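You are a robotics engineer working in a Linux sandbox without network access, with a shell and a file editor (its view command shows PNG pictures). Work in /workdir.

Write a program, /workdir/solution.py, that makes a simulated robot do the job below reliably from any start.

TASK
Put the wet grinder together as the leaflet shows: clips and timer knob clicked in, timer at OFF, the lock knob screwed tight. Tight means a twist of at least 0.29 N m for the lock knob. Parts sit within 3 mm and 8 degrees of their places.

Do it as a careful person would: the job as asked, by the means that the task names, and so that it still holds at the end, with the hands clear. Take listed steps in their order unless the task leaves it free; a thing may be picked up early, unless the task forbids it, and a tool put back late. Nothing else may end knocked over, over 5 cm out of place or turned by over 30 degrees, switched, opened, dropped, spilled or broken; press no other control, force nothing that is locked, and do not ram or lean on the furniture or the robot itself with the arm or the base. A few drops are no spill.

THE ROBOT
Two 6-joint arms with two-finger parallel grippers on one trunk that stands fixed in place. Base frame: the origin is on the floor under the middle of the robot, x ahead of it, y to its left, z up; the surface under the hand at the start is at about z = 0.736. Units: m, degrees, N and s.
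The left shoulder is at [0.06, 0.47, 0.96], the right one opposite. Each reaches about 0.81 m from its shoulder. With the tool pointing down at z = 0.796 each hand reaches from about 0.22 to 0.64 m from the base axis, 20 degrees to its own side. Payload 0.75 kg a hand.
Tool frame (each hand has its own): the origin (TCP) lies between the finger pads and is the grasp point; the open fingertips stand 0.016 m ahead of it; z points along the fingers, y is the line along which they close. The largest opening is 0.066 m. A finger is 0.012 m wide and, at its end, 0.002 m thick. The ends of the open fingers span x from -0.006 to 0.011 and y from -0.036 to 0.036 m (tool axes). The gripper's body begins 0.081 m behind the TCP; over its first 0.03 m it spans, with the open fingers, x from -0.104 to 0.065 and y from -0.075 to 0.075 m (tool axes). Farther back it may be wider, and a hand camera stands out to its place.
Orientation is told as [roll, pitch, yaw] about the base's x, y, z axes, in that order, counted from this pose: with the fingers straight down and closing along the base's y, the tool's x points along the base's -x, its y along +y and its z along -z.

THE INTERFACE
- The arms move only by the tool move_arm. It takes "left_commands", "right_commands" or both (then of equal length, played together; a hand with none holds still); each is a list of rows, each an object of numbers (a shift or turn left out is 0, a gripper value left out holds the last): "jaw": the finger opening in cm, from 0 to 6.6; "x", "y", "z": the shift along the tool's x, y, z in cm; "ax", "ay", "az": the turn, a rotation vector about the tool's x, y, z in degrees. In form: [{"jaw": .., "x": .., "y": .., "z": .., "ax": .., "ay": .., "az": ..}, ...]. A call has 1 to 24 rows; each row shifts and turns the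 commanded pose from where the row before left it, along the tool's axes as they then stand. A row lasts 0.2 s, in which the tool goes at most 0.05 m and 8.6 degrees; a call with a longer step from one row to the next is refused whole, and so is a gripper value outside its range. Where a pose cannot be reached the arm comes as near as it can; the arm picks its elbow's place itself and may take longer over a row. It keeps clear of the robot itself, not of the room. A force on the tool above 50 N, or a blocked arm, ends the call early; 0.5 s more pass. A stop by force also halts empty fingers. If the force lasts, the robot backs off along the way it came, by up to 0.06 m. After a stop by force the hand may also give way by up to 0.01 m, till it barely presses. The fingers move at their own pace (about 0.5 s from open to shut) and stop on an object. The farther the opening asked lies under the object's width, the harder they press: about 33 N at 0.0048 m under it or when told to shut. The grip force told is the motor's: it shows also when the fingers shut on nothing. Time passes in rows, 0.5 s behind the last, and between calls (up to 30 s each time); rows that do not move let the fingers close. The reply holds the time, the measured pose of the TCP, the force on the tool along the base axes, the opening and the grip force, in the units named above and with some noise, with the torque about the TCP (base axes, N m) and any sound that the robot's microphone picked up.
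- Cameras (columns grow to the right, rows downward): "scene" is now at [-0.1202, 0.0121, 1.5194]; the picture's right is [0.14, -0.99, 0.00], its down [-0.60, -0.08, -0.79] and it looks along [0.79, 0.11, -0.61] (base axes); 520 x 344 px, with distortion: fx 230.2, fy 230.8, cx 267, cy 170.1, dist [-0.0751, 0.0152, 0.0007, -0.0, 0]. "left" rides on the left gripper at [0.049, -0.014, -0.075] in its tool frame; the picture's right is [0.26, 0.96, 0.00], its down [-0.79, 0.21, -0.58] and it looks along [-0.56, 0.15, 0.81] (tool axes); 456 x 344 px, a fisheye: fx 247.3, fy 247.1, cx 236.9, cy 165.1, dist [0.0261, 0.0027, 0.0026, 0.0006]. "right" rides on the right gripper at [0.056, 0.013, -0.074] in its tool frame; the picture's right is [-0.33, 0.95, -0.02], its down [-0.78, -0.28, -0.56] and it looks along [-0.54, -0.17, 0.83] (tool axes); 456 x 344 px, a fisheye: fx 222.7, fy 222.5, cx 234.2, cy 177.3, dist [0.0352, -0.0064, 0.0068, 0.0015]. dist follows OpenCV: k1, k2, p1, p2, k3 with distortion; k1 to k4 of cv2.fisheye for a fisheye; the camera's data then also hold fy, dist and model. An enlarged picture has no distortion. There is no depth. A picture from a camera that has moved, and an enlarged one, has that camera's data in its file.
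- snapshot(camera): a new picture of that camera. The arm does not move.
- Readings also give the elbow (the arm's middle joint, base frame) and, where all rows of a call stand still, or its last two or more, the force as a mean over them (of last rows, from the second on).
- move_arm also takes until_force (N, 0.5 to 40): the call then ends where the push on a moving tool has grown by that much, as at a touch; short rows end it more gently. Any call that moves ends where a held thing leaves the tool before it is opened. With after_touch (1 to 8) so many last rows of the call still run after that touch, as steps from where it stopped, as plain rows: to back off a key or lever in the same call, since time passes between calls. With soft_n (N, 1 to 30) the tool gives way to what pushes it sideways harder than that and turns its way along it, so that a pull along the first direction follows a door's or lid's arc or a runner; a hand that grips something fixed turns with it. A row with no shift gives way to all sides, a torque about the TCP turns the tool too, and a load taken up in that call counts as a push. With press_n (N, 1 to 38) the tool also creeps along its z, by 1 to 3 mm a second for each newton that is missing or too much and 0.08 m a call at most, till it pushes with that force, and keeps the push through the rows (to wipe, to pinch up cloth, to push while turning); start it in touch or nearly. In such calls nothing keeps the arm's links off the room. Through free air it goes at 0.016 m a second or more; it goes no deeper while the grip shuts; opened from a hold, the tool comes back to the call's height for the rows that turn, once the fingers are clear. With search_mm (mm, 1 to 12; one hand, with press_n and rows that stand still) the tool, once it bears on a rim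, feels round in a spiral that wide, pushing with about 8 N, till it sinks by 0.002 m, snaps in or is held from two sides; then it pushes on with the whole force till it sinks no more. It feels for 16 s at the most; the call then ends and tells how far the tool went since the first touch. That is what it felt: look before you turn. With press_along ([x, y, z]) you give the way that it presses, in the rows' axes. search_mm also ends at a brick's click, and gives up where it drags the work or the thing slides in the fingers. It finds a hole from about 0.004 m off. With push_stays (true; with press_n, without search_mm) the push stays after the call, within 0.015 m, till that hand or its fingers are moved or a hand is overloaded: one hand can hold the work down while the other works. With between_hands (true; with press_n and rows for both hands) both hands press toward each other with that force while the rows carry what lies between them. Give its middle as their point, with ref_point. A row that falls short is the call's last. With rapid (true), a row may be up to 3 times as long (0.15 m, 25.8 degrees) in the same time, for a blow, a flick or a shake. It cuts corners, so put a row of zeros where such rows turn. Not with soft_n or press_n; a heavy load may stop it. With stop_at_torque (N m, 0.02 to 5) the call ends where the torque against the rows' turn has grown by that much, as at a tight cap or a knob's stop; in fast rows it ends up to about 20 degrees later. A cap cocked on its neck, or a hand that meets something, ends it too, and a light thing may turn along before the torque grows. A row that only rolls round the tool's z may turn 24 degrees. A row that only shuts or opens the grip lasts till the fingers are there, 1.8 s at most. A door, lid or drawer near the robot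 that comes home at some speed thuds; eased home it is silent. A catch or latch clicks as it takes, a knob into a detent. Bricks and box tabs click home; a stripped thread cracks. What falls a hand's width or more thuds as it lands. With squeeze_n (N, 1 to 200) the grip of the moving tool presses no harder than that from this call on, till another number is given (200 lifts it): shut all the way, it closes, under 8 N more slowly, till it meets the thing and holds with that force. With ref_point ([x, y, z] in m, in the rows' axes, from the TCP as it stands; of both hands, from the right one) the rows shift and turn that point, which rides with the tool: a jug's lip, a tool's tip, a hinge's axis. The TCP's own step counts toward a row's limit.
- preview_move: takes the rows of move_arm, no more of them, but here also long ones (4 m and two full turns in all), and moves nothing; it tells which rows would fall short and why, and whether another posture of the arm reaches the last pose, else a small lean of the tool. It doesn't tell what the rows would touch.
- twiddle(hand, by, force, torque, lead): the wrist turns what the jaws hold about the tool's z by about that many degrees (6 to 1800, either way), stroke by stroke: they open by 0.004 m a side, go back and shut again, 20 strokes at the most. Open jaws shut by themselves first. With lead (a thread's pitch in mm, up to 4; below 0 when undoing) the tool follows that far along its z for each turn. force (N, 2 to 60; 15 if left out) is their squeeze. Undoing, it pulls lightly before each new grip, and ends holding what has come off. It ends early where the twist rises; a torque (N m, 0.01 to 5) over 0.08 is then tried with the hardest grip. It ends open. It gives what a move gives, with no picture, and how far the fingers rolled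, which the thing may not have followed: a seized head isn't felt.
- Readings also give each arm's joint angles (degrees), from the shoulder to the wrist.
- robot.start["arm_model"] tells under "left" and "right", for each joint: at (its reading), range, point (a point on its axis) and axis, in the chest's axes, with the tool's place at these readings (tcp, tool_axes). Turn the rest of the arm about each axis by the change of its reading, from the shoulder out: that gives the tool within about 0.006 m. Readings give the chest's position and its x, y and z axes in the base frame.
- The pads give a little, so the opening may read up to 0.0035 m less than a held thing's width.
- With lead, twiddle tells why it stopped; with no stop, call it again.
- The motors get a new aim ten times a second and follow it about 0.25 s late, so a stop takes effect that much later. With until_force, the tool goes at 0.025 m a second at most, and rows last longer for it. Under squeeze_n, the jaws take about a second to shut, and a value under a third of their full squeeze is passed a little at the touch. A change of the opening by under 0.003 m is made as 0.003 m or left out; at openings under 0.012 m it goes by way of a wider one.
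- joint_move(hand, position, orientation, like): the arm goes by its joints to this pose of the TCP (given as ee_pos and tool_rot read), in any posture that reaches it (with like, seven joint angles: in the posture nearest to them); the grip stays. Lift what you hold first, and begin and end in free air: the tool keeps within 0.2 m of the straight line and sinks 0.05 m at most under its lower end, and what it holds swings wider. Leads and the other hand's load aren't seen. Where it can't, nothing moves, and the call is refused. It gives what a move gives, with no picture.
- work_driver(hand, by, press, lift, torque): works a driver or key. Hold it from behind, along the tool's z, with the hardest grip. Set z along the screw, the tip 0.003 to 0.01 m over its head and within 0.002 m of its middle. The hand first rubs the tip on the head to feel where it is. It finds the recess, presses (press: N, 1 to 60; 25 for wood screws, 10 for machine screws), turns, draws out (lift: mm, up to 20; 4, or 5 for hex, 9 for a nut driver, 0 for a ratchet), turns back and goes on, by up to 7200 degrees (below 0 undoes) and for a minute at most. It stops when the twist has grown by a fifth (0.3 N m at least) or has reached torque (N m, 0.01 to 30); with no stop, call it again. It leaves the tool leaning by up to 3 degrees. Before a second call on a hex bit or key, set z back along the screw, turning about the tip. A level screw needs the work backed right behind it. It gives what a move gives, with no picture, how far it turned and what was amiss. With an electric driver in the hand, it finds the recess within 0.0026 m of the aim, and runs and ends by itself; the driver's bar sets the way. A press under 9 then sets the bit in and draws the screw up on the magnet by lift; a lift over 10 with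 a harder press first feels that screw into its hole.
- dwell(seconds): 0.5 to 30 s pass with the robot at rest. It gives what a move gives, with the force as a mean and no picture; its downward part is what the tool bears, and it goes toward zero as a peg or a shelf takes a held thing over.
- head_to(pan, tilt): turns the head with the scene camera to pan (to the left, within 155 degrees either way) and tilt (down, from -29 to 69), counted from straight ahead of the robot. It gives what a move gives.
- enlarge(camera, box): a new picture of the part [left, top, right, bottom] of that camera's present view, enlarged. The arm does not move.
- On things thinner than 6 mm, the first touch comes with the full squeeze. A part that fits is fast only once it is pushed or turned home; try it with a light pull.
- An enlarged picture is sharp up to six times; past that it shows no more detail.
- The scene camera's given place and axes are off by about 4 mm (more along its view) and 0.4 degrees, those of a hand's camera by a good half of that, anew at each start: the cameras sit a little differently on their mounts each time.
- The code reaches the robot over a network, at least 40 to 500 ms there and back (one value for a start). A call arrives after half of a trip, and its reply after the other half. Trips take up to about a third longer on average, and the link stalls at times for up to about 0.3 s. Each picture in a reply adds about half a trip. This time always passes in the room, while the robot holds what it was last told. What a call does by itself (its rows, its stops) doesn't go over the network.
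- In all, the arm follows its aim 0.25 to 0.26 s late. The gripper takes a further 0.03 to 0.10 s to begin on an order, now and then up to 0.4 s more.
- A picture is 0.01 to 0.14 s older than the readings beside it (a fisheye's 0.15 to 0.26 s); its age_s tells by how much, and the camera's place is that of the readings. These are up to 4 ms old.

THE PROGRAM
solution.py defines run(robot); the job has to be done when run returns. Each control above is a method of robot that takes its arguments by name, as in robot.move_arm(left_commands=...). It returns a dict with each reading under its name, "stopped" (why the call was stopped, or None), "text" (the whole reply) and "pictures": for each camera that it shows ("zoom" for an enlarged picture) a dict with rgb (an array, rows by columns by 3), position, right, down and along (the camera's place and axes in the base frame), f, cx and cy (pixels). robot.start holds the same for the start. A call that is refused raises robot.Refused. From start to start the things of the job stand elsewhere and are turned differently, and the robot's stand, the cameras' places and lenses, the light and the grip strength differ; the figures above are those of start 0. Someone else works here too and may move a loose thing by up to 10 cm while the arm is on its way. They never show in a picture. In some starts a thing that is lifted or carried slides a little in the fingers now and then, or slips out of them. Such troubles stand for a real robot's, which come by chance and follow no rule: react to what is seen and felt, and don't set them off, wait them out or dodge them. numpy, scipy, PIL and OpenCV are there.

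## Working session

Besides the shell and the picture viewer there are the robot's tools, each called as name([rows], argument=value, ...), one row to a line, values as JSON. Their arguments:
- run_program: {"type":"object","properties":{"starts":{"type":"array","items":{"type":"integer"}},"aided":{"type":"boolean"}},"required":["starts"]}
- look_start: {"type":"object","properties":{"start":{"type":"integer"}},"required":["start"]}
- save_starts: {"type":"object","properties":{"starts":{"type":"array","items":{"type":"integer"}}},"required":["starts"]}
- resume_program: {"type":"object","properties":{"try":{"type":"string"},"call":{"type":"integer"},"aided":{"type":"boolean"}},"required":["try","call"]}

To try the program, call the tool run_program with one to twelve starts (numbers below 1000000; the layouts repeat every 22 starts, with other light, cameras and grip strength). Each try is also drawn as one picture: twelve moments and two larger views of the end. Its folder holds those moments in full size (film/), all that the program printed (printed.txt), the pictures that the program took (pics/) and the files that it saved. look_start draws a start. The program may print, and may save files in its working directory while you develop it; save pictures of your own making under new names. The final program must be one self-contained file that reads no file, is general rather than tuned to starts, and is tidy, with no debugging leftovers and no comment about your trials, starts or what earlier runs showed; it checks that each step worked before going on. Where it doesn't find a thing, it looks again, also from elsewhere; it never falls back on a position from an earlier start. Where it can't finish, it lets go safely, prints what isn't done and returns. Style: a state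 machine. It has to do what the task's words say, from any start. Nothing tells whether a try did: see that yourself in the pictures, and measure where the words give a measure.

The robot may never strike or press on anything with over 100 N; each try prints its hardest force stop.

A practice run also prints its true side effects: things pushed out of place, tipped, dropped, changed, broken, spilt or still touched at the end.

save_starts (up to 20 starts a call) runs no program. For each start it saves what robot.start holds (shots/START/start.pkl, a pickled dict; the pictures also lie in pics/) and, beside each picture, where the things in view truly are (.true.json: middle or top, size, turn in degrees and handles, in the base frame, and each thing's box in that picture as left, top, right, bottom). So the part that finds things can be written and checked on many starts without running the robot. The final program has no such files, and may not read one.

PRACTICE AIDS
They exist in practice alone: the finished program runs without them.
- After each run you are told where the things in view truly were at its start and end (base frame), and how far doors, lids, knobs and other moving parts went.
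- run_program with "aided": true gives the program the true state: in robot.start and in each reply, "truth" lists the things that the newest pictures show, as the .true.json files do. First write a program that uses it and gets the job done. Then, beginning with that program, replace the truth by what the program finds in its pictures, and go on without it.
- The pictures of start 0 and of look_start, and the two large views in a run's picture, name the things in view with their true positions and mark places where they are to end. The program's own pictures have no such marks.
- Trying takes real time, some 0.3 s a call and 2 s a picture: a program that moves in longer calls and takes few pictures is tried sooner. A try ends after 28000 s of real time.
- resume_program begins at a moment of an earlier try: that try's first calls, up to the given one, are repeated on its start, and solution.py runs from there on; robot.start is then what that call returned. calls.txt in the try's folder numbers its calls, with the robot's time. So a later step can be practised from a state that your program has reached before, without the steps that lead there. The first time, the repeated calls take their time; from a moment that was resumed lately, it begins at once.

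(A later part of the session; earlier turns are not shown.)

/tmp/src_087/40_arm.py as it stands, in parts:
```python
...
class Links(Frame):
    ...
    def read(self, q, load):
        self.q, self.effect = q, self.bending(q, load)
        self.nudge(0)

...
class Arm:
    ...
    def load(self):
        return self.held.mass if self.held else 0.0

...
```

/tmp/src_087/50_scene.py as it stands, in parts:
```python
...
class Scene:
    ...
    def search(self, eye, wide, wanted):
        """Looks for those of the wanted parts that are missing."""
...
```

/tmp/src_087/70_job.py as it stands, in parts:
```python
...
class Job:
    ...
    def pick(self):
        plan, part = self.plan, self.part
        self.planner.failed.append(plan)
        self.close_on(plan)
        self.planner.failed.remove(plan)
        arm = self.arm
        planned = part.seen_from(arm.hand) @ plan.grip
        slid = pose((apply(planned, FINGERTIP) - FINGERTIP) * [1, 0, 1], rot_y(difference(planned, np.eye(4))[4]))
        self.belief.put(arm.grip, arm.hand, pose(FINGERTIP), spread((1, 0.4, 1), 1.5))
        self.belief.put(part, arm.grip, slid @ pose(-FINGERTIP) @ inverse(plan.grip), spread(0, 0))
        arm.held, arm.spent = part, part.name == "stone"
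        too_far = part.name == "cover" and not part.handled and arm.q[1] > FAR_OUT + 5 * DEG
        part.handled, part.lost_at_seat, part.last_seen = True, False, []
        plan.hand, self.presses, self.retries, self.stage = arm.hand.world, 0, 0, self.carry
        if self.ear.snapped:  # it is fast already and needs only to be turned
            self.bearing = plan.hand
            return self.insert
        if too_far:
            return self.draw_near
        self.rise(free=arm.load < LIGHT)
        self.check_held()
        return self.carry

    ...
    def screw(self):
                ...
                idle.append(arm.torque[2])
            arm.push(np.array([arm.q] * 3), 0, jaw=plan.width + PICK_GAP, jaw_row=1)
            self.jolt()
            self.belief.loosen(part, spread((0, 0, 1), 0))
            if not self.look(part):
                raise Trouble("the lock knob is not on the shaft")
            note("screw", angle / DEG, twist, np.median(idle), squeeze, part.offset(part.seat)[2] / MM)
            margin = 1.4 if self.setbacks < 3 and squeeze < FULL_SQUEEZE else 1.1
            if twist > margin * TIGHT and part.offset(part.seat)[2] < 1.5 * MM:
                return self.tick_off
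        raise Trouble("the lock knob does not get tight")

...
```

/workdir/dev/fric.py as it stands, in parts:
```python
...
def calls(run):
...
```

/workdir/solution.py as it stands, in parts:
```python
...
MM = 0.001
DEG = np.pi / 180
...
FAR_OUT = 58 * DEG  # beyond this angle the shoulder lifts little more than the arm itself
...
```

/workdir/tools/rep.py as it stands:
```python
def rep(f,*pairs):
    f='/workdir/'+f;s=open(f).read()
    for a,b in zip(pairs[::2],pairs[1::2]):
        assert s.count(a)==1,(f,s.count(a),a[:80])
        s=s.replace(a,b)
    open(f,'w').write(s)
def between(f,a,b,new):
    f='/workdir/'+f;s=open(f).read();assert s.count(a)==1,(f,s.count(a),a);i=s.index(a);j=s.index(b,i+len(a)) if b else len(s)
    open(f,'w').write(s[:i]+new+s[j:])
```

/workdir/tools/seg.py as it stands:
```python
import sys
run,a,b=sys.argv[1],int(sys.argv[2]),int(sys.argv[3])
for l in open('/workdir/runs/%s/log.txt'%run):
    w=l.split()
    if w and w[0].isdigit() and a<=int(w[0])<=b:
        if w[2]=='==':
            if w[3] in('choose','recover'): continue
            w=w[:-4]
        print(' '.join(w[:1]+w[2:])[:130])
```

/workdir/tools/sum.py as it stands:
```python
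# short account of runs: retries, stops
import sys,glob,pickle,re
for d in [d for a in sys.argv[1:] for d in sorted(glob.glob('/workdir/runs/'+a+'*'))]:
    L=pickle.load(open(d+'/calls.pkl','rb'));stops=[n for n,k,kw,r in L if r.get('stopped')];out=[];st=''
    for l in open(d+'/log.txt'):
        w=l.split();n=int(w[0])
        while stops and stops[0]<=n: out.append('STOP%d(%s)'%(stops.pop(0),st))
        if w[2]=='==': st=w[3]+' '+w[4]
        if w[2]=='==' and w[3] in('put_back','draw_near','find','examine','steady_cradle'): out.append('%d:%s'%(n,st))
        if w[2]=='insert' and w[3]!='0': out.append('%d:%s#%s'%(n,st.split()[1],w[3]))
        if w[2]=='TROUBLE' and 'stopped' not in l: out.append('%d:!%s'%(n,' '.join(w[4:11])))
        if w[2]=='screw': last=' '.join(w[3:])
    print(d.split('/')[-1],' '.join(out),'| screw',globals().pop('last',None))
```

```bash
cd /workdir && python - <<'E'
import glob,re,numpy as np
T=[];F=[];S=[]
for f in sorted(glob.glob('runs/0[5-9]*/log.txt')):
    for l in open(f):
        m=re.search(r' (clicked (True|False)|seated clip) True \[(.*)\]',l)
        if m:
            v=[float(x) for x in m.group(3).split(',')]
            (T if m.group(2)=='True' else F if m.group(2)=='False' else S).append((abs(v[5]),f.split('/')[1],l.split()[0],v))
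for n,L in (('click',T),('noclick',F),('seated',S)):
    a=np.array([x[0] for x in L]);print(n,len(a),np.histogram(a,[0,1,2,3,4,5,6,7,8,10,15,180])[0])
    for x in sorted(L)[-7:]: print('   ',x)
E
python tools/seg.py 089_start240 205 470 | cut -c1-150 | grep -E "press|==|clicked|stopped" | head -90
```

```text
click 165 [80 37 24 11  6  3  4  0  0  0  0]
    (5.0, '076_start111', '320', [1.0, 0.6, 2.6, 0.7, 0.7, 5.0])
    (5.4, '076_start108', '265', [1.5, -0.4, 0.7, -0.7, -0.8, 5.4])
    (5.9, '085_start214', '211', [-0.2, -0.5, -0.3, 0.1, -0.1, -5.9])
    (6.2, '089_start251', '200', [-0.7, -0.1, 0.2, -0.2, -0.7, -6.2])
    (6.3, '055_start26', '346', [0.6, -0.8, 2.8, -1.4, -1.1, 6.3])
    (6.4, '089_start248', '354', [2.0, -0.9, -0.4, -2.0, -1.8, 6.4])
    (6.8, '056_start13', '232', [0.1, 0.8, 0.4, 0.5, -0.1, -6.8])
noclick 71 [33 14 10 10  3  0  1  0  0  0  0]
    (3.3, '076_start113', '368', [-0.8, -0.6, 1.8, -0.6, -0.7, 3.3])
    (3.3, '089_start240', '545', [0.6, 1.3, 0.6, 0.3, -0.6, -3.3])
    (3.7, '065_start72', '282', [0.2, 0.2, -0.1, 1.0, 1.1, 3.7])
    (4.1, '055_start26', '327', [0.5, 0.2, 0.5, 1.1, -0.3, 4.1])
    (4.4, '083_start177', '685', [-0.6, -1.3, 0.1, -0.6, 0.5, 4.4])
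    (4.5, '089_start248', '333', [1.9, -0.2, 0.1, 0.7, -1.1, 4.5])
    (6.3, '083_start177', '697', [-0.3, -1.3, 0.1, -1.9, 0.2, 6.3])
seated 210 [100  45  32  18   7   6   2   0   0   0   0]
    (5.3, '089_start240', '517', [0.1, 0.5, 0.0, 0.2, 0.0, -5.3])
    (5.4, '085_start214', '205', [0.3, -0.5, -0.0, 0.4, -0.0, -5.4])
    (5.4, '086_start230', '226', [-0.4, -1.0, 2.7, -2.2, -0.8, -5.4])
    (5.6, '089_start251', '191', [-0.6, -0.0, 0.1, -0.2, -0.8, -5.6])
    (5.8, '056_start13', '224', [0.1, -0.8, 0.1, -0.0, 0.0, -5.8])
    (6.0, '056_start16', '280', [-1.4, 0.9, 0.1, -0.2, 0.3, -6.0])
    (6.6, '084_start201', '273', [0.4, 0.8, 0.1, -0.5, 0.1, 6.6])
208 == click clip
213 press 14 [0.4, -1.0, -0.7] [7.7, 6.1, 15.6] [0.359, -0.093, -0.0] 0.09
214 press 21 [0.136, -0.863, -0.806] [-3.2, -5.8, 14.1] [0.095, 0.006, -0.0] 0.051
215 press 27 [-0.3, -0.8, -1.1] [14.9, 14.1, 28.1] [-0.3, 0.04, -0.0] -0.109
216 press 32 [-0.5, -1.0, -1.3] [19.1, 19.3, 34.4] [-0.519, -0.157, -0.0] -0.387
219 clicked False True [1.2, -0.9, 0.8, 0.4, -0.5, -0.9]
219 == click clip
219 == steady_cradle clip
219 == turn_cradle clip
227 == click clip
227 == steady_cradle clip
235 == click clip
240 press 14 [1.7, -0.7, -2.1] [17.1, 14.4, 16.3] [0.316, 0.709, -0.0] 0.706
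241 press 21 [0.3, -1.7, -3.1] [17.5, 14.5, 22.3] [-1.2, -0.3, -0.0] -0.247
242 press 27 [0.3, -1.7, -3.7] [15.8, 13.5, 29.0] [-1.1, -0.2, -0.0] -0.204
243 press 32 [-0.2, -1.7, -3.9] [-0.4, -3.0, 22.1] [-1.6, -0.2, -0.0] -0.207
244 press 37 [-0.7, -1.7, -4.2] [23.8, 22.4, 35.9] [-2.1, -0.2, -0.0] -0.213
245 press 42 [-1.9, -1.6, -3.9] [-10.6, -9.3, 2.4] [-3.3, -0.1, -0.0] -0.091
246 press 46 [-1.7, -1.5, -4.4] [11.5, 12.7, 13.9] [-3.1, -0.1, -0.0] -0.057
249 clicked False True [0.4, -0.3, 3.6, -0.8, 1.2, -1.2]
254 == click clip
254 == steady_cradle clip
261 == click clip
266 press 14 [0.2, -1.3, -2.1] [18.5, 15.5, 18.3] [-0.173, -0.366, -0.0] -0.352
267 press 21 [-2.6, -2.0, -2.8] [20.0, 17.5, 22.6] [-2.9, -1.1, -0.0] -0.898
268 press 27 [-1.9, -2.0, -3.6] [12.0, 11.2, 25.3] [-2.2, -1.1, -0.0] -0.9
269 press 32 [-2.8, -2.1, -3.7] [1.4, 0.4, 21.7] [-3.1, -1.2, -0.0] -1.0
270 the right arm was stopped: stopped in row 2 (right hand): the force on the tool
270 press 37 [-3.4, -2.2, -2.4] [-15.2, -13.7, -4.3] [-3.7, -1.3, -0.0] -1.0
274 clicked False True [-0.0, -0.2, 2.8, -1.0, 3.1, -1.3]
279 == click clip
279 == steady_cradle clip
279 == turn_cradle clip
291 == click clip
291 == steady_cradle clip
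291 == turn_cradle clip
300 == click clip
300 == steady_cradle clip
305 == click clip
313 press 14 [-1.6, 1.3, -3.3] [7.8, -7.1, 12.9] [-2.0, 1.3, -0.0] -1.3
314 press 21 [-1.7, 1.1, -3.7] [11.6, -10.3, 19.3] [-2.1, 1.1, -0.0] -1.1
315 press 27 [-1.9, 1.5, -4.1] [15.1, -14.5, 22.2] [-2.2, 1.5, -0.0] -1.5
316 press 32 [-2.6, 1.4, -4.3] [4.1, -3.8, 21.6] [-3.0, 1.4, -0.0] -1.4
317 press 37 [-2.9, 1.3, -4.6] [23.9, -24.9, 35.0] [-3.3, 1.3, -0.0] -1.2
318 the left arm was stopped: stopped in row 2 (left hand): the force on the tool pa
318 press 42 [-3.6, 1.8, -3.0] [-13.8, 12.8, -3.5] [-4.0, 1.8, -0.0] -1.8
322 clicked False True [0.4, 0.2, 2.1, 0.3, 2.0, -0.6]
327 == click clip
327 == steady_cradle clip
327 == turn_cradle clip
340 == click clip
340 == steady_cradle clip
340 == turn_cradle clip
348 == click clip
348 == steady_cradle clip
353 == click clip
358 press 14 [-1.9, -2.0, -2.8] [19.8, 16.3, 16.8] [-1.5, -1.1, -0.0] -1.0
359 press 21 [-2.2, -2.0, -3.3] [3.4, 2.1, 14.9] [-1.8, -1.1, -0.0] -1.1
360 press 27 [-2.4, -2.2, -3.7] [13.0, 12.4, 22.7] [-1.9, -1.2, -0.0] -1.2
361 press 32 [-2.9, -2.1, -3.8] [4.3, 5.0, 23.1] [-2.5, -1.2, -0.0] -1.1
362 press 37 [-3.3, -2.0, -4.0] [17.4, 15.1, 30.4] [-2.8, -1.1, -0.0] -1.1
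363 the right arm was stopped: stopped in row 2 (right hand): the force on the tool
363 press 42 [-3.1, -2.1, -3.0] [-13.9, -13.6, -2.4] [-2.6, -1.2, -0.0] -1.1
367 clicked False True [1.0, 0.2, 3.0, 0.4, 1.7, -0.4]
372 == turn_cradle clip
382 == pick clip
391 == carry clip
392 == align clip
400 == insert clip
402 == release clip
407 == click clip
407 == turn_cradle clip
417 == click clip
417 == turn_cradle clip
425 == click clip
430 press 14 [0.9, 0.8, -2.0] [5.3, 4.9, 10.7] [0.245, -0.219, 0.0] -0.048
431 press 21 [0.7, 1.0, -2.2] [16.5, 17.1, 23.7] [0.065, -0.026, -0.0] 0.014
432 press 27 [0.0, 0.4, -2.7] [16.2, 20.2, 27.0] [-0.646, -0.628, -0.0] -0.88
433 press 32 [-0.1, 0.4, -2.8] [15.5, 19.0, 28.7] [-0.746, -0.613, -0.0] -0.9
436 clicked False True [2.2, -0.7, 1.8, -1.0, 0.9, -0.7]
436 == click clip
436 == steady_cradle clip
436 == turn_cradle clip
446 == click clip
446 == steady_cradle clip
453 == click clip
458 press 14 [1.7, -0.9, -4.3] [-10.1, -11.5, 7.6] [0.861, 0.027, -0.0] 0.028
459 press 21 [0.4, -1.3, -4.6] [16.0, 11.2, 23.6] [-0.455, -0.35, -0.0] -0.351
460 press 27 [0.3, -1.6, -5.0] [-8.9, -10.5, 15.7] [-0.514, -0.617, -0.0] -0.618
461 press 32 [-0.6, -2.1, -6.5] [17.4, 13.4, 29.1] [-1.4, -1.2, -0.0] -1.2
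```

```bash
cd /workdir && python tools/sum.py 089 | cut -c1-700; python tools/seg.py 089_start240 811 850 | cut -c1-170 | head -50
```

```text
089_start240 106:!collar is not where it was 110:find collar 219:steady_cradle clip 227:steady_cradle clip 254:steady_cradle clip STOP270(click clip) 279:steady_cradle clip 291:steady_cradle clip 300:steady_cradle clip STOP318(click clip) 327:steady_cradle clip 340:steady_cradle clip 348:steady_cradle clip STOP363(click clip) 436:steady_cradle clip 446:steady_cradle clip 545:steady_cradle clip 553:steady_cradle clip STOP571(click clip) 816:draw_near cover STOP832(insert cover) | screw -40.0 0.51 0.31 30.4 -0.044
089_start247 292:wiper#1 294:wiper#2 498:timer#1 | screw -40.0 0.775 0.245 39.5 -0.148
089_start248 217:steady_cradle clip 333:steady_cradle clip | screw -75.0 0.44 0.31 23.4 -0.422
089_start249  | screw -75.0 0.45 0.24 23.4 0.191
089_start250 347:!sleeve is not where it was 351:find sleeve | screw -40.0 0.77 0.09 30.4 -0.89
089_start251  | screw -75.0 0.58 0.24 23.4 -0.469
089_start252 STOP74(pick drum) 286:wiper#1 288:wiper#2 367:!right arm does not reach that far 374:!right arm does not reach that far 385:!lock knob does not find the thread 392:!right arm does not reach that far 393:put_back lock 517:draw_near cover | screw -75.0 1.1 0.085 44.2 -1.0
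814 look 1 cove:0.54/455
814 look 1 cove:0.55/454
815 at grip [-0.094, 0.446, -0.503]
816 width 52.8 52.7
816 == draw_near cover
822 look 1 cove:0.57/458
822 look 1 cove:0.57/458
822 plan cover left 0.528 25.2 False 0.0
822 == pick cover
824 look 1 cove:0.69/468
826 at grip [1.1, -0.2, 0.8]
827 width 52.1 52.7
828 == carry cover
829 == align cover
830 look 7 base:0.89/168 crad:0.36/72 ston:0.40/47 ston:0.34/54
831 look 3 cove:0.58/409
831 look 3 cove:0.58/409
831 look 2 cove:0.38/415
831 look 3 cove:0.58/407
831 held [106.7, 49.3, -28.9, 88.9]
831 align [-0.6, -0.0, 1.3, 0.0, -0.0, 0.1] [0.846, -0.185, -0.046, 0.083, -0.043, -0.226]
831 == insert cover
832 the left arm was stopped: stopped in row 7 (left hand): the force on the tool pa
832 insert 0 [-0.8, -1.1, 0.4] [3.3, -4.5, 0.7]
832 == release cover
837 look 6 crad:0.18/21 cove:0.60/340
837 look 6 crad:0.18/21 cove:0.60/340
837 seated cover True [-1.3, 0.3, 0.0, -0.4, -0.3, -0.2]
837 == tick_off cover
837 plan timer knob right 0.35 20.0 False 0.0
837 == pick timer knob
841 look 1 time:0.71/193
845 at grip [1.7, 0.1, 1.8]
846 width 10.1 10.3
847 == carry timer knob
848 == align timer knob
849 look 4 base:0.79/136 time:0.58/176
849 look 4 base:0.78/140 cove:0.40/69 time:0.57/176
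849 look 4 base:0.79/136 cove:0.40/69 time:0.50/176
849 look 4 base:0.78/140 cove:0.39/67 time:0.57/176
849 held [144.2, 91.0, 10.9, 126.4]
849 align [-4.1, -1.1, -5.8, 1.3, -1.9, 1.0] [-1.0, 0.0, 0.4, 0.5, 2.6, 0.5]
```

```bash
cd /workdir && python - <<'E'
import glob,pickle,numpy as np
R=[]
for d in sorted(glob.glob('runs/07[0-9]_*')+glob.glob('runs/08[0-9]_*')):
    try: L={n:(k,kw,r) for n,k,kw,r in pickle.load(open(d+'/calls.pkl','rb'))}; lines=open(d+'/log.txt').read().splitlines()
    except Exception as e: continue
    st='';side=None;cur=None
    for l in lines:
        w=l.split();n=int(w[0])
        if w[2]=='plan' and w[3]=='cover': side=w[4]
        if w[2]=='==':
            st=w[3]+' '+w[4]
            if cur and cur[-1] is None: cur[-1]=w[3]
            if cur and st in('align cover','pick cover'):
                R.append((*cur[1:],sum(1 for m in range(cur[0],n+1) if L[m][2].get('stopped')),d[5:]));cur=None
        if w[2]=='width' and st=='pick cover' and side:
            q=L[n][2][side+'_joint angles'];cur=[n,q[1],q[3],None]
R.sort(key=lambda r:r[0])
print(len(R))
for r in R:
    if r[0]>52 or r[3]: print(r)
E
```

```text
95
(52.5, 64.9, 'carry', 0, '084_start198')
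(53.9, 58.4, 'carry', 0, '089_start247')
(54.2, 57.5, 'carry', 0, '079_start150')
(54.4, 56.8, 'carry', 0, '083_start194')
(55.1, 58.7, 'carry', 0, '083_start189')
(55.2, 58.8, 'carry', 0, '071_start79')
(55.3, 58.6, 'carry', 0, '078_start123')
(56.1, 56.3, 'carry', 0, '079_start132')
(56.7, 57.3, 'carry', 0, '076_start111')
(56.8, 57.5, 'carry', 0, '086_start221')
(57.0, 57.0, 'carry', 0, '082_start155')
(57.4, 56.8, 'carry', 0, '083_start177')
(57.5, 52.9, 'carry', 0, '073_start83')
(57.5, 55.5, 'carry', 0, '079_start136')
(57.6, 55.1, 'carry', 0, '084_start202')
(57.6, 52.5, 'carry', 0, '085_start215')
(57.7, 55.7, 'carry', 0, '085_start214')
(58.2, 55.0, 'carry', 0, '073_start82')
(59.1, 52.8, 'carry', 0, '071_start80')
(59.1, 52.6, 'carry', 0, '082_start168')
(59.3, 52.6, 'carry', 0, '085_start212')
(59.4, 52.2, 'carry', 0, '078_start124')
(59.7, 52.3, 'carry', 0, '078_start121')
(60.0, 51.7, 'carry', 0, '071_start77')
(60.5, 51.3, 'carry', 0, '074_start85')
(60.6, 51.4, 'carry', 0, '078_start129')
(60.7, 50.7, 'carry', 0, '082_start151')
(60.8, 50.3, 'carry', 0, '083_start195')
(60.8, 50.4, 'carry', 0, '086_start239')
(60.9, 50.6, 'carry', 0, '078_start122')
(61.2, 50.0, 'carry', 0, '085_start210')
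(61.3, 49.5, 'carry', 0, '071_start78')
(61.3, 49.9, 'carry', 0, '073_start82')
(61.4, 49.4, 'carry', 0, '078_start125')
(61.7, 50.5, 'carry', 0, '084_start201')
(61.8, 50.1, 'carry', 0, '076_start113')
(62.3, 47.0, 'carry', 0, '085_start213')
(63.0, 51.4, 'carry', 0, '076_start108')
(63.0, 51.7, 'draw_near', 0, '083_start196')
(63.1, 51.5, 'draw_near', 0, '082_start152')
(63.3, 50.8, 'draw_near', 0, '079_start130')
(63.4, 51.0, 'draw_near', 0, '089_start240')
(65.3, 47.2, 'draw_near', 1, '076_start110')
(65.5, 46.3, 'draw_near', 0, '079_start132')
(65.6, 46.4, 'draw_near', 0, '084_start198')
(65.7, 48.6, 'draw_near', 0, '079_start142')
(66.1, 47.4, 'carry', 0, '071_start76')
(66.3, 47.2, 'draw_near', 0, '083_start186')
(66.5, 46.9, 'draw_near', 0, '074_start98')
(67.1, 42.2, 'draw_near', 0, '083_start194')
(67.5, 41.1, 'draw_near', 0, '079_start150')
(67.6, 41.8, 'carry', 0, '074_start84')
(67.6, 43.4, 'draw_near', 0, '086_start230')
(67.8, 45.1, 'carry', 0, '077_start120')
(67.8, 41.2, 'carry', 0, '078_start128')
(67.8, 42.6, 'draw_near', 0, '089_start252')
(67.9, 42.5, 'carry', 0, '074_start106')
(67.9, 41.3, 'draw_near', 0, '074_start84')
(68.0, 42.9, 'carry', 0, '086_start238')
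(68.1, 44.4, 'carry', 0, '076_start110')
(68.1, 42.7, 'draw_near', 0, '077_start120')
(68.1, 39.2, 'draw_near', 0, '078_start128')
(68.2, 42.2, 'draw_near', 0, '071_start76')
(68.3, 40.6, 'draw_near', 0, '086_start238')
(68.5, 40.6, 'draw_near', 0, '074_start106')
```

```bash
cd /workdir && PYTHONPATH=tools python - <<'E'
from rep import rep
rep('src/70_job.py',
'arm.q[1] > FAR_OUT + 5 * DEG','arm.q[1] > FAR_OUT + 4 * DEG',
'''< 1.5 * MM:
                return self.tick_off''','''< 1.5 * MM:
                print(f"The lock knob is tight, at about {twist:.2f} N m.")
                return self.tick_off''')
E
python tools/build.py && cp solution.py /tmp/tidy_090.py && grep -nE "open\(|pickle|truth|imwrite|/workdir|/tmp|note\(|RESUME|STOP" solution.py; grep -n "print(" solution.py; grep -niE "#.*(start [0-9]|trial|earlier run|run [0-9])" solution.py; md5sum solution.py
```

```text
2799 lines, longest 135
2147:                print(trouble)
2150:        print("Not put on: " + ", ".join(part.name for part in self.todo) if self.todo else "The grinder is put together.")
2721:                print(f"The lock knob is tight, at about {twist:.2f} N m.")
c6f5d5d7eb28fdae55bdcab42906c247  solution.py
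```

run_program(starts=[253,254,255,256,257,258])

```text
start 253: the program ran to its end; ended at 1204 s after 611 calls; force stops 0; side effects: none; picture: runs/090_start253/film.png
truly, at the start (base frame, m): grinder motor base middle [0.596, -0.011, 0.853], turned -83.0 degrees; drive coupling middle [0.359, -0.193, 0.76], turned 165.0 degrees; grinder drum middle [0.48, 0.319, 0.799], turned -44.0 degrees; seal collar middle [0.349, -0.269, 0.759], turned 68.0 degrees; roller cradle middle [0.651, -0.256, 0.786], turned -149.0 degrees; roller stone middle [0.52, -0.213, 0.782], turned 90.0 degrees; batter wiper middle [0.603, -0.367, 0.776], turned -175.0 degrees; roller stone middle [0.519, -0.306, 0.782], turned 90.0 degrees; batter wiper middle [0.516, -0.383, 0.776], turned -80.0 degrees; thrust washer middle [0.374, -0.339, 0.759], turned -29.0 degrees; drum cover middle [0.725, 0.28, 0.767], turned -136.0 degrees; axle clip middle [0.45, -0.187, 0.759], turned 94.0 degrees; axle clip middle [0.416, -0.228, 0.759], turned 102.0 degrees; lock knob middle [0.354, -0.398, 0.768], turned -10.0 degrees; timer knob middle [0.431, -0.374, 0.766], turned 67.0 degrees; parts board middle [0.518, -0.302, 0.752], turned -90.0 degrees
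truly, at the end (base frame, m): grinder motor base middle [0.441, -0.015, 0.853], turned -82.0 degrees; grinder drum middle [0.462, -0.012, 0.882], turned -131.0 degrees; seal collar middle [0.462, -0.012, 0.89], turned 86.0 degrees; roller cradle middle [0.462, -0.012, 0.89], turned 97.0 degrees; roller stone middle [0.468, -0.057, 0.878], turned -82.0 degrees; batter wiper middle [0.523, -0.004, 0.887], turned -82.0 degrees; roller stone middle [0.456, 0.034, 0.878], turned -82.0 degrees; batter wiper middle [0.401, -0.019, 0.887], turned 97.0 degrees; pressure sleeve middle [0.462, -0.012, 0.931], turned 35.0 degrees; thrust washer middle [0.461, -0.012, 0.945], turned 56.0 degrees; drum cover middle [0.461, -0.011, 0.932], turned -170.0 degrees; axle clip middle [0.453, 0.061, 0.897], turned -82.0 degrees; axle clip middle [0.471, -0.084, 0.897], turned 97.0 degrees; lock knob middle [0.461, -0.012, 0.963], turned 28.0 degrees; timer knob middle [0.352, -0.091, 0.84], turned -84.0 degrees; parts board middle [0.518, -0.302, 0.752], turned -90.0 degrees
The lock knob is tight, at about 0.88 N m.
The grinder is put together.

start 254: the program ran to its end; ended at 1132 s after 558 calls; force stops 0; side effects: none; picture: runs/090_start254/film.png
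truly, at the start (base frame, m): grinder motor base middle [0.495, 0.005, 0.855], turned -84.0 degrees; drive coupling middle [0.404, -0.21, 0.761], turned 39.0 degrees; grinder drum middle [0.457, 0.293, 0.801], turned 75.0 degrees; seal collar middle [0.341, -0.32, 0.76], turned 55.0 degrees; roller cradle middle [0.621, -0.213, 0.787], turned 85.0 degrees; roller stone middle [0.506, -0.198, 0.783], turned 96.0 degrees; batter wiper middle [0.605, -0.363, 0.777], turned 126.0 degrees; roller stone middle [0.517, -0.304, 0.783], turned 96.0 degrees; batter wiper middle [0.534, -0.389, 0.777], turned -166.0 degrees; thrust washer middle [0.346, -0.363, 0.76], turned 150.0 degrees; drum cover middle [0.733, 0.317, 0.767], turned 42.0 degrees; axle clip middle [0.451, -0.266, 0.76], turned 9.0 degrees; axle clip middle [0.403, -0.275, 0.76], turned 146.0 degrees; lock knob middle [0.39, -0.394, 0.77], turned 152.0 degrees; timer knob middle [0.459, -0.402, 0.768], turned 122.0 degrees; parts board middle [0.517, -0.298, 0.752], turned -84.0 degrees
truly, at the end (base frame, m): grinder motor base middle [0.416, -0.007, 0.855], turned -86.0 degrees; grinder drum middle [0.437, -0.006, 0.884], turned 42.0 degrees; seal collar middle [0.437, -0.005, 0.893], turned 114.0 degrees; roller cradle middle [0.438, -0.006, 0.892], turned -85.0 degrees; roller stone middle [0.441, -0.052, 0.881], turned -85.0 degrees; batter wiper middle [0.375, -0.012, 0.889], turned 96.0 degrees; roller stone middle [0.433, 0.04, 0.881], turned -85.0 degrees; batter wiper middle [0.5, -0.001, 0.889], turned -85.0 degrees; pressure sleeve middle [0.437, -0.006, 0.934], turned -65.0 degrees; thrust washer middle [0.437, -0.006, 0.948], turned 14.0 degrees; drum cover middle [0.437, -0.006, 0.935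], turned 8.0 degrees; axle clip middle [0.431, 0.068, 0.899], turned -85.0 degrees; axle clip middle [0.444, -0.079, 0.899], turned 94.0 degrees; lock knob middle [0.437, -0.006, 0.966], turned 65.0 degrees; timer knob middle [0.32, -0.078, 0.842], turned -87.0 degrees; parts board middle [0.517, -0.298, 0.752], turned -84.0 degrees
no good hold brings the collar to its place
no good hold brings the collar to its place
The lock knob is tight, at about 0.42 N m.
The grinder is put together.

start 255: the program ran to its end; ended at 1044 s after 537 calls; force stops 1, the hardest at 50 N; side effects: none; picture: runs/090_start255/film.png
truly, at the start (base frame, m): grinder motor base middle [0.513, -0.013, 0.857], turned 84.0 degrees; drive coupling middle [0.365, -0.192, 0.763], turned 116.0 degrees; grinder drum middle [0.37, 0.324, 0.802], turned 8.0 degrees; seal collar middle [0.474, -0.402, 0.762], turned -3.0 degrees; roller cradle middle [0.643, -0.262, 0.789], turned 54.0 degrees; roller stone middle [0.517, -0.218, 0.785], turned 88.0 degrees; batter wiper middle [0.625, -0.384, 0.778], turned -178.0 degrees; roller stone middle [0.514, -0.328, 0.785], turned 80.0 degrees; batter wiper middle [0.536, -0.394, 0.778], turned -137.0 degrees; pressure sleeve middle [0.56, 0.352, 0.767], turned 65.0 degrees; thrust washer middle [0.377, -0.308, 0.761], turned -108.0 degrees; drum cover middle [0.68, 0.264, 0.77], turned -109.0 degrees; axle clip middle [0.451, -0.227, 0.762], turned -119.0 degrees; axle clip middle [0.455, -0.281, 0.762], turned 116.0 degrees; lock knob middle [0.293, -0.371, 0.762], turned 75.0 degrees; timer knob middle [0.428, -0.351, 0.769], turned -34.0 degrees
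truly, at the end (base frame, m): grinder motor base middle [0.411, -0.028, 0.857], turned 89.0 degrees; grinder drum middle [0.389, -0.027, 0.887], turned -50.0 degrees; seal collar middle [0.39, -0.028, 0.895], turned 48.0 degrees; roller cradle middle [0.389, -0.028, 0.895], turned 88.0 degrees; roller stone middle [0.391, 0.017, 0.883], turned 88.0 degrees; batter wiper middle [0.327, -0.025, 0.892], turned 88.0 degrees; roller stone middle [0.387, -0.073, 0.883], turned -92.0 degrees; batter wiper middle [0.452, -0.03, 0.892], turned -92.0 degrees; pressure sleeve middle [0.39, -0.028, 0.937], turned 17.0 degrees; thrust washer middle [0.389, -0.028, 0.951], turned -131.0 degrees; drum cover middle [0.389, -0.028, 0.937], turned -146.0 degrees; axle clip middle [0.387, -0.102, 0.902], turned 88.0 degrees; axle clip middle [0.392, 0.046, 0.902], turned -93.0 degrees; lock knob middle [0.39, -0.027, 0.969], turned -90.0 degrees; timer knob middle [0.512, 0.035, 0.845], turned 91.0 degrees; parts board middle [0.515, -0.317, 0.754], turned -92.0 degrees
The lock knob is tight, at about 0.71 N m.
The grinder is put together.

start 256: the program ran to its end; ended at 1605 s after 697 calls; force stops 0; side effects: none; picture: runs/090_start256/film.png
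truly, at the start (base frame, m): grinder motor base middle [0.557, 0.007, 0.849], turned 96.0 degrees; drive coupling middle [0.432, -0.193, 0.755], turned -83.0 degrees; grinder drum middle [0.466, 0.245, 0.794], turned 131.0 degrees; seal collar middle [0.421, -0.262, 0.754], turned -108.0 degrees; roller cradle middle [0.69, -0.247, 0.781], turned 79.0 degrees; roller stone middle [0.572, -0.22, 0.777], turned -88.0 degrees; batter wiper middle [0.702, -0.395, 0.77], turned -10.0 degrees; roller stone middle [0.578, -0.31, 0.778], turned 80.0 degrees; batter wiper middle [0.587, -0.414, 0.77], turned -4.0 degrees; thrust washer middle [0.412, -0.362, 0.753], turned 128.0 degrees; drum cover middle [0.696, 0.29, 0.762], turned 122.0 degrees; axle clip middle [0.512, -0.215, 0.754], turned -53.0 degrees; axle clip middle [0.481, -0.305, 0.761], turned 69.0 degrees; lock knob middle [0.375, -0.416, 0.753], turned -67.0 degrees; timer knob middle [0.495, -0.388, 0.761], turned 117.0 degrees; parts board middle [0.577, -0.322, 0.746], turned -88.0 degrees
truly, at the end (base frame, m): grinder motor base middle [0.453, 0.005, 0.849], turned 101.0 degrees; grinder drum middle [0.431, 0.001, 0.879], turned 120.0 degrees; seal collar middle [0.431, 0.001, 0.888], turned 158.0 degrees; roller cradle middle [0.431, 0.001, 0.887], turned -78.0 degrees; roller stone middle [0.421, 0.045, 0.875], turned 102.0 degrees; batter wiper middle [0.369, -0.013, 0.884], turned 102.0 degrees; roller stone middle [0.441, -0.044, 0.875], turned 102.0 degrees; batter wiper middle [0.493, 0.014, 0.884], turned -77.0 degrees; pressure sleeve middle [0.432, 0.001, 0.929], turned 47.0 degrees; thrust washer middle [0.431, 0.001, 0.943], turned -141.0 degrees; drum cover middle [0.432, 0.001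, 0.93], turned 65.0 degrees; axle clip middle [0.447, -0.072, 0.894], turned 103.0 degrees; axle clip middle [0.415, 0.073, 0.894], turned -77.0 degrees; lock knob middle [0.431, 0.001, 0.962], turned -37.0 degrees; timer knob middle [0.54, 0.088, 0.836], turned 102.0 degrees
the stone is not where it was
the right arm was stopped: stopped in row 6 (right hand): the held thing left the tool; the commanded pose is now the measured one
the stone has slipped out of the fingers
the fingers did not get hold of the stone
the stone is not where it was
the wiper does not go into its place
The lock knob is tight, at about 0.97 N m.
The grinder is put together.

start 257: the program ran to its end; ended at 1730 s after 900 calls; force stops 0; side effects: none; picture: runs/090_start257/film.png
truly, at the start (base frame, m): grinder motor base middle [0.5, 0.139, 0.852], turned -82.0 degrees; drive coupling middle [0.358, -0.034, 0.758], turned 107.0 degrees; grinder drum middle [0.396, 0.438, 0.797], turned -178.0 degrees; seal collar middle [0.495, -0.262, 0.757], turned 113.0 degrees; roller cradle middle [0.637, -0.122, 0.785], turned 154.0 degrees; roller stone middle [0.508, -0.068, 0.78], turned 91.0 degrees; batter wiper middle [0.646, -0.273, 0.774], turned 117.0 degrees; roller stone middle [0.511, -0.175, 0.78], turned 91.0 degrees; batter wiper middle [0.574, -0.242, 0.774], turned -86.0 degrees; pressure sleeve middle [0.538, 0.524, 0.762], turned -159.0 degrees; thrust washer middle [0.414, -0.161, 0.757], turned -145.0 degrees; drum cover middle [0.743, 0.401, 0.765], turned 38.0 degrees; axle clip middle [0.411, -0.052, 0.757], turned -47.0 degrees; axle clip middle [0.419, -0.101, 0.757], turned -141.0 degrees; lock knob middle [0.381, -0.271, 0.766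], turned -123.0 degrees; timer knob middle [0.426, -0.237, 0.765], turned -98.0 degrees
truly, at the end (base frame, m): grinder motor base middle [0.378, 0.136, 0.852], turned -85.0 degrees; grinder drum middle [0.399, 0.138, 0.882], turned 147.0 degrees; seal collar middle [0.399, 0.138, 0.891], turned 80.0 degrees; roller cradle middle [0.399, 0.138, 0.89], turned 115.0 degrees; roller stone middle [0.508, -0.065, 0.78], turned 89.0 degrees; batter wiper middle [0.647, -0.272, 0.774], turned 117.0 degrees; roller stone middle [0.511, -0.175, 0.781], turned 92.0 degrees; batter wiper middle [0.574, -0.242, 0.774], turned -86.0 degrees; pressure sleeve middle [0.538, 0.524, 0.762], turned -159.0 degrees; thrust washer middle [0.414, -0.16, 0.757], turned -145.0 degrees; drum cover middle [0.743, 0.401, 0.765], turned 38.0 degrees; axle clip middle [0.412, -0.052, 0.757], turned -47.0 degrees; axle clip middle [0.419, -0.101, 0.757], turned -142.0 degrees; lock knob middle [0.382, -0.271, 0.766], turned -123.0 degrees; timer knob middle [0.426, -0.237, 0.765], turned -98.0 degrees; parts board middle [0.504, 0.413, 0.747], turned -87.0 degrees
the right arm was stopped: stopped in row 22 (right hand): the held thing left the tool; the commanded pose is now the measured one
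the collar has slipped out of the fingers
the fingers did not get hold of the cradle
the cradle is not to be seen
the cradle is not to be seen
the cradle is not to be seen
the cradle is not to be seen
the cradle is not to be seen
the cradle is not to be seen
the cradle is not to be seen
the cradle is not to be seen
the cradle is not to be seen
the cradle is not to be seen
Not put on: cradle, stone, stone, clip, clip, wiper, wiper, sleeve, washer, lock knob, cover, timer knob

start 258: the program ran to its end; ended at 1241 s after 621 calls; force stops 0; side effects: none; picture: runs/090_start258/film.png
truly, at the start (base frame, m): grinder motor base middle [0.517, 0.03, 0.849], turned -86.0 degrees; drive coupling middle [0.397, -0.179, 0.753], turned -62.0 degrees; grinder drum middle [0.397, 0.354, 0.793], turned -160.0 degrees; seal collar middle [0.409, -0.234, 0.752], turned 6.0 degrees; roller cradle middle [0.705, -0.191, 0.78], turned 99.0 degrees; roller stone middle [0.565, -0.171, 0.776], turned 96.0 degrees; batter wiper middle [0.694, -0.313, 0.769], turned 57.0 degrees; roller stone middle [0.572, -0.255, 0.776], turned 107.0 degrees; batter wiper middle [0.579, -0.383, 0.769], turned -116.0 degrees; thrust washer middle [0.453, -0.215, 0.751], turned -102.0 degrees; drum cover middle [0.715, 0.321, 0.76], turned -64.0 degrees; axle clip middle [0.462, -0.163, 0.759], turned 101.0 degrees; axle clip middle [0.508, -0.267, 0.752], turned -59.0 degrees; lock knob middle [0.415, -0.395, 0.761], turned -67.0 degrees; timer knob middle [0.486, -0.309, 0.759], turned 82.0 degrees; parts board middle [0.576, -0.269, 0.744], turned -84.0 degrees
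truly, at the end (base frame, m): grinder motor base middle [0.428, 0.016, 0.849], turned -88.0 degrees; grinder drum middle [0.45, 0.016, 0.879], turned 131.0 degrees; seal collar middle [0.45, 0.017, 0.888], turned 66.0 degrees; roller cradle middle [0.45, 0.016, 0.888], turned -90.0 degrees; roller stone middle [0.45, -0.031, 0.876], turned -90.0 degrees; batter wiper middle [0.386, 0.016, 0.884], turned 90.0 degrees; roller stone middle [0.45, 0.064, 0.875], turned -90.0 degrees; batter wiper middle [0.515, 0.016, 0.884], turned -91.0 degrees; pressure sleeve middle [0.45, 0.016, 0.93], turned 116.0 degrees; thrust washer middle [0.45, 0.016, 0.945], turned -112.0 degrees; drum cover middle [0.451, 0.016, 0.931], turned -97.0 degrees; axle clip middle [0.45, -0.06, 0.895], turned -87.0 degrees; axle clip middle [0.45, 0.092, 0.895], turned -91.0 degrees; lock knob middle [0.45, 0.017, 0.964], turned 62.0 degrees; timer knob middle [0.327, -0.053, 0.836], turned -87.0 degrees
the fingers did not get hold of the wiper
the fingers did not get hold of the wiper
the washer is not where it was
The lock knob is tight, at about 0.88 N m.
The grinder is put together.
```

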